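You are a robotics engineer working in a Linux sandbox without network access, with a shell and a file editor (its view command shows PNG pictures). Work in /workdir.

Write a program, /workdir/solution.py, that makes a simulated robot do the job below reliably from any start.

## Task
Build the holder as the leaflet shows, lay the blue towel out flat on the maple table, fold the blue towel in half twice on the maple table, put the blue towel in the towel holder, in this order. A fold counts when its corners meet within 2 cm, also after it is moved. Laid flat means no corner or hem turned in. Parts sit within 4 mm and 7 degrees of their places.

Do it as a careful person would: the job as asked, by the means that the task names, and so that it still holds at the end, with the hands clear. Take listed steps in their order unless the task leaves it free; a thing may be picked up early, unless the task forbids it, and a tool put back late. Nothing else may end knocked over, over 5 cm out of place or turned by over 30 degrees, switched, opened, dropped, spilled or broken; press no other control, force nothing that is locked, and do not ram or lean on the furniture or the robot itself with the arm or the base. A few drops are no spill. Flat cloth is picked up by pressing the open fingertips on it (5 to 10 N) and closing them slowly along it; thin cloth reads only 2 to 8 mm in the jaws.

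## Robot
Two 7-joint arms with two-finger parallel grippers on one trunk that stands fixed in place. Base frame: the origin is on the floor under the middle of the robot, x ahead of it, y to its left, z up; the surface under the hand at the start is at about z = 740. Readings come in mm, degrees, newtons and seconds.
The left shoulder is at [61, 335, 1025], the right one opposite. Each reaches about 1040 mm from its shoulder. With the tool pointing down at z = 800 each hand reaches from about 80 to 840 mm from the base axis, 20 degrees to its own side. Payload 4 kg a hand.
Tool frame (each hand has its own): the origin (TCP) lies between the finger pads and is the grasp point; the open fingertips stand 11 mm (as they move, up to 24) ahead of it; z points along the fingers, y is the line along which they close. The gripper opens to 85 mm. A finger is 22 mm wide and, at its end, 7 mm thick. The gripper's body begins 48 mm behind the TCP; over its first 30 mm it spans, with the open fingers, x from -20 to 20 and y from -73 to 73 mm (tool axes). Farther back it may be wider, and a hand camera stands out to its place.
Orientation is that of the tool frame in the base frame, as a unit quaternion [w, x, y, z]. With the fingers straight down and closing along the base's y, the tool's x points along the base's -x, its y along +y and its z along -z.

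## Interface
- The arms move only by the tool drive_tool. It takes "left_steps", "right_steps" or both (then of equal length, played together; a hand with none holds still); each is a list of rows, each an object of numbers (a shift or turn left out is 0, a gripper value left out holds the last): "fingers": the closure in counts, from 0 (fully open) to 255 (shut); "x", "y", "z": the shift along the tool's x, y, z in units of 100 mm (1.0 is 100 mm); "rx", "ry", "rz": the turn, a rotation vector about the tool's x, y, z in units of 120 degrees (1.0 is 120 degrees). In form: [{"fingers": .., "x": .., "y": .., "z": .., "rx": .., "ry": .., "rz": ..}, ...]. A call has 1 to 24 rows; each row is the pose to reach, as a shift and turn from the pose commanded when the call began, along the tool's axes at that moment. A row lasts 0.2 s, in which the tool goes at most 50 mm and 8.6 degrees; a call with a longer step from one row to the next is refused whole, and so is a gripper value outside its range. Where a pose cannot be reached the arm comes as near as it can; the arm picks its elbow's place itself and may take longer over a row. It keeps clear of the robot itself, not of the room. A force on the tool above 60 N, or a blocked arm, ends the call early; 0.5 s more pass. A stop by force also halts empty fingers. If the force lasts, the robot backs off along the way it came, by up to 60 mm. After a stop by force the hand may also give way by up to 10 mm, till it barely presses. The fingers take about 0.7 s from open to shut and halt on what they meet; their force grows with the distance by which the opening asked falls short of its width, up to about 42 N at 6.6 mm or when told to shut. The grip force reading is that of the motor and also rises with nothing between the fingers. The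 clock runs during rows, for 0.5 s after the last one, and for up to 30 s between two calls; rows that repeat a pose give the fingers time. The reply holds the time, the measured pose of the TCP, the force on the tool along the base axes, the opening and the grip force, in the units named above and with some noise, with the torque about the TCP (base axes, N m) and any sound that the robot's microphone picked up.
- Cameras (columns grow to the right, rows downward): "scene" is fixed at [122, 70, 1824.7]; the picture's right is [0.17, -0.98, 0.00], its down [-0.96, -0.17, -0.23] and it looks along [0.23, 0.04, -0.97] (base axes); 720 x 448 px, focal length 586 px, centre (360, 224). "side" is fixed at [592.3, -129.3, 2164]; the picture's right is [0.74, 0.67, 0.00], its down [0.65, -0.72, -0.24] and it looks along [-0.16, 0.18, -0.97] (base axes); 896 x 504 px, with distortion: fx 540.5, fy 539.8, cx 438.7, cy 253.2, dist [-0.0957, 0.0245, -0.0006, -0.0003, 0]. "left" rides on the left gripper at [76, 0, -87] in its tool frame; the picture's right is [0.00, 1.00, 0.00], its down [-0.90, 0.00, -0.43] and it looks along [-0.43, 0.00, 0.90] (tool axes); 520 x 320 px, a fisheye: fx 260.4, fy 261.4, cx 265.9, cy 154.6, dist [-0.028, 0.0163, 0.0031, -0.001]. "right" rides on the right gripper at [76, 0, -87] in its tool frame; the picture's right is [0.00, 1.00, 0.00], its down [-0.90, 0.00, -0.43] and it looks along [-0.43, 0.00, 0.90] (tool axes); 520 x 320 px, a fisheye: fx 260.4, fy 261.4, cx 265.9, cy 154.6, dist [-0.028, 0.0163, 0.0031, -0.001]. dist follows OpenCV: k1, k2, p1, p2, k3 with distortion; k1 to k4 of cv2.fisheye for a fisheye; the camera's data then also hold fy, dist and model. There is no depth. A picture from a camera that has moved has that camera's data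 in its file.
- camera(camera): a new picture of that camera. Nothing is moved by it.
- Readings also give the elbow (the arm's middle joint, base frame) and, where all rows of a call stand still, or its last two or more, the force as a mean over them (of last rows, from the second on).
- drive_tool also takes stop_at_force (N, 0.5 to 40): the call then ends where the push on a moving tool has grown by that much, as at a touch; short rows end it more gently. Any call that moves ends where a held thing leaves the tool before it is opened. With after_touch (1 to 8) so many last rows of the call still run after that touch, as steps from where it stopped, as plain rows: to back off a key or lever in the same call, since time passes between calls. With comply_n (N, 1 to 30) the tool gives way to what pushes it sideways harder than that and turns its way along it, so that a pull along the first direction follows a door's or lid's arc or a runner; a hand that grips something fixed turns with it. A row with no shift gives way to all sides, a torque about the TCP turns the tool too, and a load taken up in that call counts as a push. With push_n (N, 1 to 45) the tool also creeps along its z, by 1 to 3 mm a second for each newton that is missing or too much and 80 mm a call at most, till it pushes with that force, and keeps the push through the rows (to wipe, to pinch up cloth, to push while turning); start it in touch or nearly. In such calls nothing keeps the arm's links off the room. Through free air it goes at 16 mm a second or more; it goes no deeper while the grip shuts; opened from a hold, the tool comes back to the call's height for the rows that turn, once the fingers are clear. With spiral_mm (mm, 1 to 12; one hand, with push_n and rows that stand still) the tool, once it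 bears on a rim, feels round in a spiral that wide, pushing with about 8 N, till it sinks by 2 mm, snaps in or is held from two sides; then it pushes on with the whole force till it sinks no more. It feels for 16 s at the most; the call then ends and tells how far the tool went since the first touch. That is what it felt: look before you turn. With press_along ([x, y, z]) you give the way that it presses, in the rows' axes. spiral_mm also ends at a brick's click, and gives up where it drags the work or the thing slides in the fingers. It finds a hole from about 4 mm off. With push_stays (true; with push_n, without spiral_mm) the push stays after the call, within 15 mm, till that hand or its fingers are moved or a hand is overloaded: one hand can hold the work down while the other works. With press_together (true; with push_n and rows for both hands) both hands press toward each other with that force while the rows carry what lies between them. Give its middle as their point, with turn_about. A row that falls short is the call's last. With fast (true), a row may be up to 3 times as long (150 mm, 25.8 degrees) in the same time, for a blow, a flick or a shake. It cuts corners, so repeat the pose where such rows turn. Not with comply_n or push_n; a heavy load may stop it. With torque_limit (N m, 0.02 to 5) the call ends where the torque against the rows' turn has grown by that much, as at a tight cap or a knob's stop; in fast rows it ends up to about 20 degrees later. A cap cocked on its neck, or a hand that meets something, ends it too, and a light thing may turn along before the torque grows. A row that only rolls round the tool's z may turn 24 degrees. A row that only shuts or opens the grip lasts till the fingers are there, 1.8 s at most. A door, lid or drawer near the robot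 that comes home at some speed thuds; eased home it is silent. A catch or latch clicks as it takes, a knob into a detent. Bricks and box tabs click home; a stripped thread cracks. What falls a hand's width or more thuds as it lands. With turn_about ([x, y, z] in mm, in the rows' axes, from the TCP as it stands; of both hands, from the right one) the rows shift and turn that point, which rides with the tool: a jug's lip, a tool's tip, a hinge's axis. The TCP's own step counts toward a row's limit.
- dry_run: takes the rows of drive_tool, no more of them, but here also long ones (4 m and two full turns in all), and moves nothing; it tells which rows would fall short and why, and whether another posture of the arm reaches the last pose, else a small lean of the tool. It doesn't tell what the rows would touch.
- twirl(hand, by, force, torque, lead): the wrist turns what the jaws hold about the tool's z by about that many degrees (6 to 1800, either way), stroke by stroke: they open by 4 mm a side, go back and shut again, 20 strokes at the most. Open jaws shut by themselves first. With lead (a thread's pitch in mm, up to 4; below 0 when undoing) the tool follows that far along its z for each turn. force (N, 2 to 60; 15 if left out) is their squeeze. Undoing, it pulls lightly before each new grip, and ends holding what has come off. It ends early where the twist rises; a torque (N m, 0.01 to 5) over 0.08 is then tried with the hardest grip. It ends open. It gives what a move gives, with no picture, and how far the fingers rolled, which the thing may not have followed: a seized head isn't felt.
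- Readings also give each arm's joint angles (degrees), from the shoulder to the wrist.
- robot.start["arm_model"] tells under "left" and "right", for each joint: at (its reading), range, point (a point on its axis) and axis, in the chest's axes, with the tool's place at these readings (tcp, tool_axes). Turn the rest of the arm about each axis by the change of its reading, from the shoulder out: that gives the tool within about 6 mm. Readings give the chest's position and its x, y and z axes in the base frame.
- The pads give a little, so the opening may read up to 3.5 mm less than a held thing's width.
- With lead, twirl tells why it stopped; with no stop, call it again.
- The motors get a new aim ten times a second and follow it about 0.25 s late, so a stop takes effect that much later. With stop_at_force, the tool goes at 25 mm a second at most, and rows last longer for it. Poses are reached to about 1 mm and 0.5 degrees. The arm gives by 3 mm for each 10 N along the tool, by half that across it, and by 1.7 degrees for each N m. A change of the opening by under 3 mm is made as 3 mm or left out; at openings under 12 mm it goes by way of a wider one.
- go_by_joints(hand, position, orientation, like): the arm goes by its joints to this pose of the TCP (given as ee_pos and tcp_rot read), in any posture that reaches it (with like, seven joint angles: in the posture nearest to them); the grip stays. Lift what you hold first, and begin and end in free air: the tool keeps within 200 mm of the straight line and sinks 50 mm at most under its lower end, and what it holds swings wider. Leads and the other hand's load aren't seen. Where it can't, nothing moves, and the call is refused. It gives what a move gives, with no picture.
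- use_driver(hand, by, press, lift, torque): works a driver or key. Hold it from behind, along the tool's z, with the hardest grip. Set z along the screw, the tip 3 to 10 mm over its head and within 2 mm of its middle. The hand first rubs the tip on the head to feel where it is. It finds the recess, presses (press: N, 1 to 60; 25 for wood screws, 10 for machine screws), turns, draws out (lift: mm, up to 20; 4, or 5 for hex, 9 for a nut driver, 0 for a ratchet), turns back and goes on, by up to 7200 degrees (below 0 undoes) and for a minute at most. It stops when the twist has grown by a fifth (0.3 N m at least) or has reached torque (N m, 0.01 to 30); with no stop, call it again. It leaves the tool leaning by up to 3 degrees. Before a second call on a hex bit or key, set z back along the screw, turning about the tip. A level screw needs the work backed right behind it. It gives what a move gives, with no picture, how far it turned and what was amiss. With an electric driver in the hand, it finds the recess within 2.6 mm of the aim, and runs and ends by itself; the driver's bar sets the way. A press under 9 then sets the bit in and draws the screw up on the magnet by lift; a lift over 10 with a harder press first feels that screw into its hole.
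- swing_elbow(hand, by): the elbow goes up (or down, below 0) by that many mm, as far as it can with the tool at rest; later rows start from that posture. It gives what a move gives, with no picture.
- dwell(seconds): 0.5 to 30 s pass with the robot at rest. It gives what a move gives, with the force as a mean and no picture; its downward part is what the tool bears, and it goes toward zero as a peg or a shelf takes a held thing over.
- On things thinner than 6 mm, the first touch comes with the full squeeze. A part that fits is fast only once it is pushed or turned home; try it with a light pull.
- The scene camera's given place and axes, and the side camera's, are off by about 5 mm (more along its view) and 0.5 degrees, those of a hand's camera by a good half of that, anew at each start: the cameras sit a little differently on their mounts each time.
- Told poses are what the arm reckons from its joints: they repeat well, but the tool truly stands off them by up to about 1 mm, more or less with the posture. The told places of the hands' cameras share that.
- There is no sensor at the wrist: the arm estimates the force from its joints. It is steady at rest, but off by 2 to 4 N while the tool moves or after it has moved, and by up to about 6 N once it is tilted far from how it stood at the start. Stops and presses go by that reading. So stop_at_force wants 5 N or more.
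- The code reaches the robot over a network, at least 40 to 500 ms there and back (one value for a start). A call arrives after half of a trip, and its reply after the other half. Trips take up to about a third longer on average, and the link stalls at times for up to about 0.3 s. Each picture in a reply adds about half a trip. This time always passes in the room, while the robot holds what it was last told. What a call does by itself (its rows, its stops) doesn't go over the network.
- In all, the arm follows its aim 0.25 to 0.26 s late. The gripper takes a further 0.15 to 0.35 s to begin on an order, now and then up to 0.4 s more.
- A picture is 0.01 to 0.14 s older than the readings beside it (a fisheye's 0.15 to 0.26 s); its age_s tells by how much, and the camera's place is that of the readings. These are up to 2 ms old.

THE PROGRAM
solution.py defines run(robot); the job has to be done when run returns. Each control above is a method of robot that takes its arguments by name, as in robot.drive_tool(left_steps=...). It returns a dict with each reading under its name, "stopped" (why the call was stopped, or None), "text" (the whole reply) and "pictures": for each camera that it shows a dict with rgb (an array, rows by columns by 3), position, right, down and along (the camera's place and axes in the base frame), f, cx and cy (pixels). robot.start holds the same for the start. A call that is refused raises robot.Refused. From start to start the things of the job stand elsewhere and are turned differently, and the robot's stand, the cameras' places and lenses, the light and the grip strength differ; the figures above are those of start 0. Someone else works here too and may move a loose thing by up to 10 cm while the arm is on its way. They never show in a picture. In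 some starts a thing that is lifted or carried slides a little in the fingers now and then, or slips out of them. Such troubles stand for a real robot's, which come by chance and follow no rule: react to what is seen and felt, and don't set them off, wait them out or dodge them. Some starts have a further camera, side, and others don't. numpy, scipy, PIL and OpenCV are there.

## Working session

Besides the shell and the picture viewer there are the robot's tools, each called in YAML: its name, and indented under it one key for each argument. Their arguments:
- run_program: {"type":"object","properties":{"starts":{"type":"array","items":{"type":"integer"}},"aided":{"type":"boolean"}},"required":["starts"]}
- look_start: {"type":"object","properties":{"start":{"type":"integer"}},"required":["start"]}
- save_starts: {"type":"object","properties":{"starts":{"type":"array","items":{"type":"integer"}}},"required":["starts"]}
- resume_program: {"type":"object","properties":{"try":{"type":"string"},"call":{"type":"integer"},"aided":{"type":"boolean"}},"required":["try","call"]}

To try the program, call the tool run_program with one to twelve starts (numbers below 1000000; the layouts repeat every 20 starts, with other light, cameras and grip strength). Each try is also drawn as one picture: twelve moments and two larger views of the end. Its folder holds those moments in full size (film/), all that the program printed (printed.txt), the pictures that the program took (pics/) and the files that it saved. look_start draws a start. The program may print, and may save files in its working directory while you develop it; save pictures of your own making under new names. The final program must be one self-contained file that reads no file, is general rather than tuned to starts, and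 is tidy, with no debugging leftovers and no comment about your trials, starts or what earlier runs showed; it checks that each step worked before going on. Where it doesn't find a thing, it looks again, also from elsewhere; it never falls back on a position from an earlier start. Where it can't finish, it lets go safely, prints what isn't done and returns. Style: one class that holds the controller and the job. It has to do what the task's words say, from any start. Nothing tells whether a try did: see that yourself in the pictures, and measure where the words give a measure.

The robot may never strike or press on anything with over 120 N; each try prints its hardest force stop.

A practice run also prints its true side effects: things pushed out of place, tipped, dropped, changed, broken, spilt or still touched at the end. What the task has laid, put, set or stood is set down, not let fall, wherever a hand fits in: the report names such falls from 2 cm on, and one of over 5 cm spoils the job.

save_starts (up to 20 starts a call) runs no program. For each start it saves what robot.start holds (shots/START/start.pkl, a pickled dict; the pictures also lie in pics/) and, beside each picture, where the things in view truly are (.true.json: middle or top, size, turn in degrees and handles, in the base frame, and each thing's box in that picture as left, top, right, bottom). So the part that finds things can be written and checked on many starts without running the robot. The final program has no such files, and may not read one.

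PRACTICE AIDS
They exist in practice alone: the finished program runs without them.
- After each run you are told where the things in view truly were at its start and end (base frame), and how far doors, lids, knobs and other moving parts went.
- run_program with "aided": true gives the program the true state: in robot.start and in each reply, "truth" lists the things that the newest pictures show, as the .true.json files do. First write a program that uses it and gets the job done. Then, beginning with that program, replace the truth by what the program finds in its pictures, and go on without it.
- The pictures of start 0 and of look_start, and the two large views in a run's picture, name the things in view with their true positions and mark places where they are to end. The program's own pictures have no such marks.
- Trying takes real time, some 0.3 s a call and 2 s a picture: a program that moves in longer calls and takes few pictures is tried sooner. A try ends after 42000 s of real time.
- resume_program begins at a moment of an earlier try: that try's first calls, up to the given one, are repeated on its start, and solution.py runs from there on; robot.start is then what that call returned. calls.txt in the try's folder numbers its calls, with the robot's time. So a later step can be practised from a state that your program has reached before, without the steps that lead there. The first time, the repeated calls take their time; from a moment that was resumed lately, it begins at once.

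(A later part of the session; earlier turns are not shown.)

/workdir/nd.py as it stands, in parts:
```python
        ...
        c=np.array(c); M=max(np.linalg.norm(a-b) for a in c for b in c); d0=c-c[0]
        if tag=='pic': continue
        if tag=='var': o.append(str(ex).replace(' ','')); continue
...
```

run_program:
  starts: [340,341,342,343,344,345,346,347,348,349,350,351]
  aided: true

```text
start 340: the program crashed; ended at 318 s after 171 calls; force stops 0; side effects: none; picture: runs/084_start340/film.png
truly, at the start (base frame, mm): towel holder middle [388.0, -211.0, 749.0], turned -78.0 degrees; side slat middle [363.0, 501.0, 782.0], turned -94.0 degrees; side slat middle [360.0, 461.0, 782.0], turned -94.0 degrees; cross slat middle [357.0, 422.0, 786.0], turned -94.0 degrees; blue towel middle [382.0, 136.0, 761.0], its own corners [[458.0, 46.0, 741.0], [402.0, 133.0, 741.0], [352.0, 297.0, 741.0], [470.0, 141.0, 741.0]], 27% lying open; maple table top [585.0, 120.0, 740.0], turned -90.0 degrees; towel holder top [370.0, -214.0, 759.0], turned -78.0 degrees; slat board middle [360.0, 461.0, 754.0], turned -94.0 degrees; towel holder leaflet middle [696.0, 138.0, 873.0], turned -88.0 degrees
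truly, at the end (base frame, mm): towel holder middle [388.0, -211.0, 749.0], turned -78.0 degrees; side slat middle [363.0, 501.0, 782.0], turned -94.0 degrees; side slat middle [360.0, 461.0, 782.0], turned -94.0 degrees; cross slat middle [357.0, 422.0, 786.0], turned -94.0 degrees; blue towel middle [418.0, 143.0, 743.0], its own corners [[556.0, 231.0, 741.0], [283.0, 231.0, 742.0], [304.0, 241.0, 748.0], [550.0, 232.0, 743.0]], 49% lying open; maple table top [585.0, 120.0, 740.0], turned -90.0 degrees; towel holder top [370.0, -214.0, 759.0], turned -78.0 degrees; slat board middle [360.0, 461.0, 754.0], turned -94.0 degrees; towel holder leaflet middle [696.0, 138.0, 873.0], turned -88.0 degrees
Traceback (most recent call last):
  File "solution.py", line 1506, in run
    if k == 0: raise SystemError
               ^^^^^^^^^^^^^^^^^
SystemError

start 341: the program ran to its end; ended at 412 s after 172 calls; force stops 0; side effects: none; picture: runs/084_start341/film.png
truly, at the start (base frame, mm): towel holder middle [401.0, -213.0, 749.0], turned -107.0 degrees; side slat middle [402.0, 501.0, 782.0], turned -97.0 degrees; side slat middle [397.0, 461.0, 782.0], turned -97.0 degrees; cross slat middle [392.0, 422.0, 786.0], turned -97.0 degrees; blue towel middle [382.0, 136.0, 761.0], its own corners [[458.0, 46.0, 741.0], [402.0, 133.0, 741.0], [352.0, 297.0, 741.0], [470.0, 141.0, 741.0]], 27% lying open; maple table top [585.0, 120.0, 740.0], turned -90.0 degrees; towel holder top [384.0, -208.0, 759.0], turned -107.0 degrees; slat board middle [397.0, 461.0, 754.0], turned -97.0 degrees; towel holder leaflet middle [716.0, 138.0, 873.0], turned -93.0 degrees
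truly, at the end (base frame, mm): towel holder middle [401.0, -213.0, 749.0], turned -107.0 degrees; side slat middle [402.0, 501.0, 782.0], turned -97.0 degrees; side slat middle [397.0, 461.0, 782.0], turned -97.0 degrees; cross slat middle [392.0, 422.0, 786.0], turned -97.0 degrees; blue towel middle [366.0, 126.0, 751.0], its own corners [[311.0, 103.0, 741.0], [260.0, 152.0, 744.0], [316.0, 232.0, 743.0], [320.0, 241.0, 741.0]], 30% lying open; maple table top [585.0, 120.0, 740.0], turned -90.0 degrees; towel holder top [384.0, -208.0, 759.0], turned -107.0 degrees; slat board middle [397.0, 461.0, 754.0], turned -97.0 degrees; towel holder leaflet middle [716.0, 138.0, 873.0], turned -93.0 degrees; inlet elbow middle [591.0, 55.0, 448.0], turned -90.0 degrees

start 342: the program ran to its end; ended at 346 s after 151 calls; force stops 0; side effects: none; picture: runs/084_start342/film.png
truly, at the start (base frame, mm): towel holder middle [371.0, -204.0, 749.0], turned -99.0 degrees; side slat middle [383.0, 508.0, 782.0], turned -76.0 degrees; side slat middle [392.0, 469.0, 782.0], turned -76.0 degrees; cross slat middle [402.0, 430.0, 786.0], turned -76.0 degrees; blue towel middle [382.0, 136.0, 761.0], its own corners [[458.0, 46.0, 741.0], [402.0, 133.0, 741.0], [352.0, 297.0, 741.0], [470.0, 141.0, 741.0]], 27% lying open; maple table top [585.0, 120.0, 740.0], turned -90.0 degrees; towel holder top [353.0, -201.0, 759.0], turned -99.0 degrees; slat board middle [392.0, 469.0, 754.0], turned -76.0 degrees; towel holder leaflet middle [717.0, 127.0, 873.0], turned -93.0 degrees
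truly, at the end (base frame, mm): towel holder middle [371.0, -204.0, 749.0], turned -99.0 degrees; side slat middle [383.0, 508.0, 782.0], turned -76.0 degrees; side slat middle [392.0, 469.0, 782.0], turned -76.0 degrees; cross slat middle [402.0, 430.0, 786.0], turned -76.0 degrees; blue towel middle [381.0, 139.0, 744.0], its own corners [[315.0, 235.0, 743.0], [316.0, 228.0, 744.0], [316.0, 235.0, 751.0], [323.0, 234.0, 741.0]], 26% lying open; maple table top [585.0, 120.0, 740.0], turned -90.0 degrees; towel holder top [353.0, -201.0, 759.0], turned -99.0 degrees; towel holder leaflet middle [717.0, 127.0, 873.0], turned -93.0 degrees; slat board middle [392.0, 469.0, 754.0], turned -76.0 degrees

start 343: the program ran to its end; ended at 387 s after 169 calls; force stops 0; side effects: none; picture: runs/084_start343/film.png
truly, at the start (base frame, mm): towel holder middle [382.0, -221.0, 749.0], turned -105.0 degrees; side slat middle [395.0, 503.0, 782.0], turned -90.0 degrees; side slat middle [395.0, 463.0, 782.0], turned -90.0 degrees; cross slat middle [395.0, 423.0, 786.0], turned -90.0 degrees; blue towel middle [382.0, 136.0, 761.0], its own corners [[458.0, 46.0, 741.0], [402.0, 133.0, 741.0], [352.0, 297.0, 741.0], [470.0, 141.0, 741.0]], 27% lying open; maple table top [585.0, 120.0, 740.0], turned -90.0 degrees; towel holder top [365.0, -216.0, 759.0], turned -105.0 degrees; slat board middle [395.0, 463.0, 754.0], turned -90.0 degrees; towel holder leaflet middle [701.0, 96.0, 873.0], turned -98.0 degrees
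truly, at the end (base frame, mm): towel holder middle [382.0, -221.0, 749.0], turned -105.0 degrees; side slat middle [395.0, 503.0, 782.0], turned -90.0 degrees; side slat middle [395.0, 463.0, 782.0], turned -90.0 degrees; cross slat middle [395.0, 423.0, 786.0], turned -90.0 degrees; blue towel middle [414.0, 140.0, 742.0], its own corners [[549.0, 238.0, 741.0], [282.0, 225.0, 742.0], [281.0, 226.0, 750.0], [546.0, 237.0, 743.0]], 50% lying open; maple table top [585.0, 120.0, 740.0], turned -90.0 degrees; towel holder top [365.0, -216.0, 759.0], turned -105.0 degrees; slat board middle [395.0, 463.0, 754.0], turned -90.0 degrees; towel holder leaflet middle [701.0, 96.0, 873.0], turned -98.0 degrees; flow knob middle [505.0, -10.0, 443.0], turned -90.0 degrees; spout collar middle [505.0, -85.0, 437.0], turned -90.0 degrees

start 344: the program ran to its end; ended at 349 s after 174 calls; force stops 0; side effects: none; picture: runs/084_start344/film.png
truly, at the start (base frame, mm): towel holder middle [399.0, -226.0, 749.0], turned -64.0 degrees; side slat middle [366.0, 507.0, 782.0], turned -88.0 degrees; side slat middle [367.0, 467.0, 782.0], turned -88.0 degrees; cross slat middle [369.0, 427.0, 786.0], turned -88.0 degrees; blue towel middle [382.0, 136.0, 761.0], its own corners [[458.0, 46.0, 741.0], [402.0, 133.0, 741.0], [352.0, 297.0, 741.0], [470.0, 141.0, 741.0]], 27% lying open; maple table top [585.0, 120.0, 740.0], turned -90.0 degrees; towel holder top [383.0, -234.0, 759.0], turned -64.0 degrees; slat board middle [367.0, 467.0, 754.0], turned -88.0 degrees; towel holder leaflet middle [693.0, 120.0, 873.0], turned -90.0 degrees
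truly, at the end (base frame, mm): towel holder middle [399.0, -226.0, 749.0], turned -64.0 degrees; side slat middle [366.0, 507.0, 782.0], turned -88.0 degrees; side slat middle [367.0, 467.0, 782.0], turned -88.0 degrees; cross slat middle [369.0, 427.0, 786.0], turned -88.0 degrees; blue towel middle [378.0, 147.0, 744.0], its own corners [[311.0, 241.0, 743.0], [314.0, 237.0, 746.0], [317.0, 239.0, 755.0], [323.0, 243.0, 741.0]], 26% lying open; maple table top [585.0, 120.0, 740.0], turned -90.0 degrees; towel holder top [383.0, -234.0, 759.0], turned -64.0 degrees; towel holder leaflet middle [693.0, 120.0, 873.0], turned -90.0 degrees; slat board middle [367.0, 467.0, 754.0], turned -88.0 degrees

start 345: the program ran to its end; ended at 346 s after 159 calls; force stops 0; side effects: none; picture: runs/084_start345/film.png
truly, at the start (base frame, mm): towel holder middle [375.0, -223.0, 749.0], turned -77.0 degrees; side slat middle [370.0, 501.0, 782.0], turned -94.0 degrees; side slat middle [367.0, 461.0, 782.0], turned -94.0 degrees; cross slat middle [365.0, 421.0, 786.0], turned -94.0 degrees; blue towel middle [382.0, 136.0, 761.0], its own corners [[458.0, 46.0, 741.0], [402.0, 133.0, 741.0], [352.0, 297.0, 741.0], [470.0, 141.0, 741.0]], 27% lying open; maple table top [585.0, 120.0, 740.0], turned -90.0 degrees; towel holder top [358.0, -227.0, 759.0], turned -77.0 degrees; slat board middle [367.0, 461.0, 754.0], turned -94.0 degrees; towel holder leaflet middle [703.0, 141.0, 873.0], turned -93.0 degrees
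truly, at the end (base frame, mm): towel holder middle [375.0, -223.0, 749.0], turned -77.0 degrees; side slat middle [370.0, 501.0, 782.0], turned -94.0 degrees; side slat middle [367.0, 461.0, 782.0], turned -94.0 degrees; cross slat middle [365.0, 421.0, 786.0], turned -94.0 degrees; blue towel middle [396.0, 135.0, 749.0], its own corners [[421.0, 26.0, 741.0], [259.0, 159.0, 748.0], [281.0, 252.0, 746.0], [553.0, 234.0, 747.0]], 49% lying open; maple table top [585.0, 120.0, 740.0], turned -90.0 degrees; towel holder top [358.0, -227.0, 759.0], turned -77.0 degrees; towel holder leaflet middle [703.0, 141.0, 873.0], turned -93.0 degrees; slat board middle [367.0, 461.0, 754.0], turned -94.0 degrees; faucet base middle [905.0, 120.0, 798.0], turned -90.0 degrees

start 346: the program ran to its end; ended at 355 s after 167 calls; force stops 0; side effects: none; picture: runs/084_start346/film.png
truly, at the start (base frame, mm): towel holder middle [388.0, -199.0, 749.0], turned -70.0 degrees; side slat middle [391.0, 501.0, 782.0], turned -91.0 degrees; side slat middle [390.0, 461.0, 782.0], turned -91.0 degrees; cross slat middle [389.0, 421.0, 786.0], turned -91.0 degrees; blue towel middle [382.0, 136.0, 761.0], its own corners [[458.0, 46.0, 741.0], [402.0, 133.0, 741.0], [352.0, 297.0, 741.0], [470.0, 141.0, 741.0]], 27% lying open; maple table top [585.0, 120.0, 740.0], turned -90.0 degrees; towel holder top [371.0, -205.0, 759.0], turned -70.0 degrees; towel holder leaflet middle [695.0, 98.0, 873.0], turned -93.0 degrees; slat board middle [390.0, 461.0, 754.0], turned -91.0 degrees
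truly, at the end (base frame, mm): towel holder middle [388.0, -199.0, 749.0], turned -70.0 degrees; side slat middle [390.0, 501.0, 782.0], turned -91.0 degrees; side slat middle [390.0, 461.0, 782.0], turned -91.0 degrees; cross slat middle [389.0, 421.0, 786.0], turned -91.0 degrees; blue towel middle [413.0, 171.0, 743.0], its own corners [[538.0, 269.0, 741.0], [290.0, 261.0, 743.0], [290.0, 260.0, 751.0], [538.0, 269.0, 743.0]], 47% lying open; maple table top [585.0, 120.0, 740.0], turned -90.0 degrees; towel holder top [371.0, -205.0, 759.0], turned -70.0 degrees; slat board middle [390.0, 461.0, 754.0], turned -91.0 degrees; towel holder leaflet middle [695.0, 98.0, 873.0], turned -93.0 degrees

start 347: the program ran to its end; ended at 351 s after 162 calls; force stops 0; side effects: none; picture: runs/084_start347/film.png
truly, at the start (base frame, mm): towel holder middle [353.0, -201.0, 749.0], turned -89.0 degrees; side slat middle [380.0, 505.0, 782.0], turned -90.0 degrees; side slat middle [380.0, 465.0, 782.0], turned -90.0 degrees; cross slat middle [380.0, 425.0, 786.0], turned -90.0 degrees; blue towel middle [382.0, 136.0, 761.0], its own corners [[458.0, 46.0, 741.0], [402.0, 133.0, 741.0], [352.0, 297.0, 741.0], [470.0, 141.0, 741.0]], 27% lying open; maple table top [585.0, 120.0, 740.0], turned -90.0 degrees; towel holder top [335.0, -201.0, 759.0], turned -89.0 degrees; towel holder leaflet middle [684.0, 145.0, 873.0], turned -81.0 degrees; slat board middle [380.0, 465.0, 754.0], turned -90.0 degrees
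truly, at the end (base frame, mm): towel holder middle [353.0, -201.0, 749.0], turned -89.0 degrees; side slat middle [380.0, 505.0, 782.0], turned -90.0 degrees; side slat middle [380.0, 465.0, 782.0], turned -90.0 degrees; cross slat middle [380.0, 425.0, 786.0], turned -90.0 degrees; blue towel middle [406.0, 133.0, 747.0], its own corners [[533.0, 111.0, 741.0], [374.0, 109.0, 741.0], [261.0, 276.0, 741.0], [474.0, 216.0, 741.0]], 56% lying open; maple table top [585.0, 120.0, 740.0], turned -90.0 degrees; towel holder top [335.0, -201.0, 759.0], turned -89.0 degrees; slat board middle [380.0, 465.0, 754.0], turned -90.0 degrees; towel holder leaflet middle [684.0, 145.0, 873.0], turned -81.0 degrees

start 348: the program ran to its end; ended at 359 s after 161 calls; force stops 0; side effects: none; picture: runs/084_start348/film.png
truly, at the start (base frame, mm): towel holder middle [383.0, -256.0, 749.0], turned -101.0 degrees; side slat middle [380.0, 455.0, 782.0], turned -90.0 degrees; side slat middle [380.0, 415.0, 782.0], turned -90.0 degrees; cross slat middle [380.0, 375.0, 786.0], turned -90.0 degrees; blue towel middle [382.0, 86.0, 761.0], its own corners [[458.0, -4.0, 741.0], [402.0, 83.0, 741.0], [352.0, 247.0, 741.0], [470.0, 91.0, 741.0]], 27% lying open; maple table top [585.0, 70.0, 740.0], turned -90.0 degrees; towel holder top [366.0, -253.0, 759.0], turned -101.0 degrees; slat board middle [380.0, 415.0, 754.0], turned -90.0 degrees; towel holder leaflet middle [722.0, 42.0, 873.0], turned -93.0 degrees
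truly, at the end (base frame, mm): towel holder middle [383.0, -256.0, 749.0], turned -101.0 degrees; side slat middle [380.0, 455.0, 782.0], turned -90.0 degrees; side slat middle [380.0, 415.0, 782.0], turned -90.0 degrees; cross slat middle [380.0, 375.0, 786.0], turned -90.0 degrees; blue towel middle [392.0, 113.0, 741.0], its own corners [[515.0, -90.0, 741.0], [258.0, -58.0, 756.0], [273.0, 318.0, 745.0], [545.0, 301.0, 741.0]], 100% lying open; maple table top [585.0, 70.0, 740.0], turned -90.0 degrees; towel holder top [366.0, -253.0, 759.0], turned -101.0 degrees; slat board middle [380.0, 415.0, 754.0], turned -90.0 degrees; towel holder leaflet middle [722.0, 42.0, 873.0], turned -93.0 degrees; filter base middle [866.0, 498.0, 772.0], turned -78.0 degrees

start 349: the program ran to its end; ended at 364 s after 169 calls; force stops 0; side effects: none; picture: runs/084_start349/film.png
truly, at the start (base frame, mm): towel holder middle [401.0, -207.0, 749.0], turned -84.0 degrees; side slat middle [371.0, 500.0, 782.0], turned -91.0 degrees; side slat middle [371.0, 460.0, 782.0], turned -91.0 degrees; cross slat middle [370.0, 420.0, 786.0], turned -91.0 degrees; blue towel middle [382.0, 136.0, 761.0], its own corners [[458.0, 46.0, 741.0], [402.0, 133.0, 741.0], [352.0, 297.0, 741.0], [470.0, 141.0, 741.0]], 27% lying open; maple table top [585.0, 120.0, 740.0], turned -90.0 degrees; towel holder top [383.0, -209.0, 759.0], turned -84.0 degrees; slat board middle [371.0, 460.0, 754.0], turned -91.0 degrees; towel holder leaflet middle [711.0, 125.0, 873.0], turned -85.0 degrees
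truly, at the end (base frame, mm): towel holder middle [401.0, -207.0, 749.0], turned -84.0 degrees; side slat middle [371.0, 500.0, 782.0], turned -91.0 degrees; side slat middle [371.0, 460.0, 782.0], turned -91.0 degrees; cross slat middle [370.0, 420.0, 786.0], turned -91.0 degrees; blue towel middle [410.0, 137.0, 743.0], its own corners [[536.0, 233.0, 741.0], [291.0, 231.0, 743.0], [292.0, 236.0, 749.0], [532.0, 231.0, 743.0]], 48% lying open; maple table top [585.0, 120.0, 740.0], turned -90.0 degrees; towel holder top [383.0, -209.0, 759.0], turned -84.0 degrees; slat board middle [371.0, 460.0, 754.0], turned -91.0 degrees; towel holder leaflet middle [711.0, 125.0, 873.0], turned -85.0 degrees

start 350: the program ran to its end; ended at 398 s after 182 calls; force stops 0; side effects: none; picture: runs/084_start350/film.png
truly, at the start (base frame, mm): towel holder middle [401.0, -219.0, 749.0], turned -89.0 degrees; side slat middle [363.0, 509.0, 782.0], turned -81.0 degrees; side slat middle [369.0, 470.0, 782.0], turned -81.0 degrees; cross slat middle [375.0, 430.0, 786.0], turned -81.0 degrees; blue towel middle [382.0, 136.0, 761.0], its own corners [[458.0, 46.0, 741.0], [402.0, 133.0, 741.0], [352.0, 297.0, 741.0], [470.0, 141.0, 741.0]], 27% lying open; maple table top [585.0, 120.0, 740.0], turned -90.0 degrees; towel holder top [383.0, -219.0, 759.0], turned -89.0 degrees; slat board middle [369.0, 470.0, 754.0], turned -81.0 degrees; towel holder leaflet middle [690.0, 129.0, 873.0], turned -98.0 degrees
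truly, at the end (base frame, mm): towel holder middle [401.0, -219.0, 749.0], turned -89.0 degrees; side slat middle [363.0, 509.0, 782.0], turned -81.0 degrees; side slat middle [369.0, 470.0, 782.0], turned -81.0 degrees; cross slat middle [375.0, 430.0, 786.0], turned -81.0 degrees; blue towel middle [392.0, 138.0, 742.0], its own corners [[515.0, -66.0, 741.0], [250.0, -34.0, 752.0], [334.0, 321.0, 741.0], [541.0, 325.0, 741.0]], 96% lying open; maple table top [585.0, 120.0, 740.0], turned -90.0 degrees; towel holder top [383.0, -219.0, 759.0], turned -89.0 degrees; slat board middle [369.0, 470.0, 754.0], turned -81.0 degrees; towel holder leaflet middle [690.0, 129.0, 873.0], turned -98.0 degrees; faucet base middle [905.0, 120.0, 798.0], turned -90.0 degrees

start 351: the program ran to its end; ended at 363 s after 151 calls; force stops 0; side effects: none; picture: runs/084_start351/film.png
truly, at the start (base frame, mm): towel holder middle [361.0, -219.0, 749.0], turned -86.0 degrees; side slat middle [405.0, 509.0, 782.0], turned -90.0 degrees; side slat middle [405.0, 469.0, 782.0], turned -90.0 degrees; cross slat middle [405.0, 430.0, 786.0], turned -90.0 degrees; blue towel middle [382.0, 136.0, 761.0], its own corners [[458.0, 46.0, 741.0], [402.0, 133.0, 741.0], [352.0, 297.0, 741.0], [470.0, 141.0, 741.0]], 27% lying open; maple table top [585.0, 120.0, 740.0], turned -90.0 degrees; towel holder top [343.0, -220.0, 759.0], turned -86.0 degrees; slat board middle [405.0, 469.0, 754.0], turned -90.0 degrees; towel holder leaflet middle [697.0, 119.0, 873.0], turned -98.0 degrees; filter base middle [892.0, 564.0, 772.0], turned -87.0 degrees
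truly, at the end (base frame, mm): towel holder middle [361.0, -219.0, 749.0], turned -86.0 degrees; side slat middle [405.0, 510.0, 782.0], turned -90.0 degrees; side slat middle [405.0, 470.0, 782.0], turned -90.0 degrees; cross slat middle [405.0, 430.0, 786.0], turned -90.0 degrees; blue towel middle [379.0, 114.0, 744.0], its own corners [[312.0, 208.0, 742.0], [312.0, 203.0, 747.0], [317.0, 208.0, 750.0], [322.0, 208.0, 741.0]], 25% lying open; maple table top [585.0, 120.0, 740.0], turned -90.0 degrees; towel holder top [343.0, -220.0, 759.0], turned -86.0 degrees; towel holder leaflet middle [697.0, 119.0, 873.0], turned -98.0 degrees; slat board middle [405.0, 470.0, 754.0], turned -90.0 degrees
```

```bash
cd /workdir; sed -i "s/if tag=='pic': continue/if tag in('pic','pre'): continue/" nd.py; python nd.py 84 | cut -c1-330; grep BEGIN runs/084_start342/say.txt | tr '\n' ' '
```

```text
340  atO#30 38 atO#61 11 
  at1#86 D8 7 atT#106 4
341  atO#28 40 atO#59 18 
  at1#84 D5 7 at2 0,2/2,1 4|279,195,280,196 A w2.8/0.0 atO#128 11 at2 -2,-2/10,6 6|279,194,279,197 F w2.4/3.2 h[0,46,39]
342  atO#28 40 atO#59 10 
  at1#84 D11 5 at2 0,1/-2,5 2|280,195,278,195 C w3.1/3.1 h[1,8,2] 
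   at3#129 M11 c1:2,-7 c2:4,0 c3:9,1 t19 3|139,198,138,196 (20,20) w3.7/4.4 h[5,9,1]
343  atO#28 39 atO#59 9 
  at1#84 D11 9 atT#104 4
344  atO#26 38 atO#57 16 
  at1#82 D6 6 at2 -2,3/-1,1 4|276,195,276,196 B w4.8/2.8 h[4,11,7] 
   at3#127 M18 c1:1,-4 c2:4,-1 c3:14,3 t17 4|135,198,136,197 (20,12) w6.0/3.6 h[5,13,6] 
   at3#149 M15 c1:2,-3 c2:7,-1 c3:13,3 t18 4|135,198,137,198 (26,21) w5.2/4.8 h[5,11,5]
345  atO#26 35 atO#57 10 
  at1#82 D8 6 at2 2,1/0,5 5|275,194,279,196 F w2.4/1.9 atO#125 15
346  atO#26 36 atO#57 18 
  at1#82 D6 9 atT#102 4
347  atO#28 39 atO#59 20 
  at1#84 D5 11 at2 3,0/2,5 6|277,198,283,195 D w2.3/3.6 h[0,42,43] atO#129 43
348  atO#28 48 atO#59 8 atO#71 5 atO#96 13 
  at1#121 D51 13 atO#141 3
349  atO#28 37 atO#59 10 
  at1#84 D13 4 atT#104 3
350  atO#28 37 atO#59 10 atO#71 5 atO#96 13 
  at1#121 D16 12 atO#141 5 atO#162 6
351  atO#28 36 atO#59 27 
  at1#84 D5 6 at2 -2,3/-2,1 4|275,196,279,195 E w5.3/4.4 h[5,11,6] 
   at3#129 M13 c1:0,-5 c2:5,-1 c3:11,0 t16 4|136,199,139,196 (26,21) w5.3/4.4 h[5,12,5]
BEGIN O #28 t59(191)  BEGIN O #59 t149(1079)  BEGIN 1 #84 t203(1539)  BEGIN 2 #104 t259(1947)  BEGIN 3 #129 t310(2351)  
```

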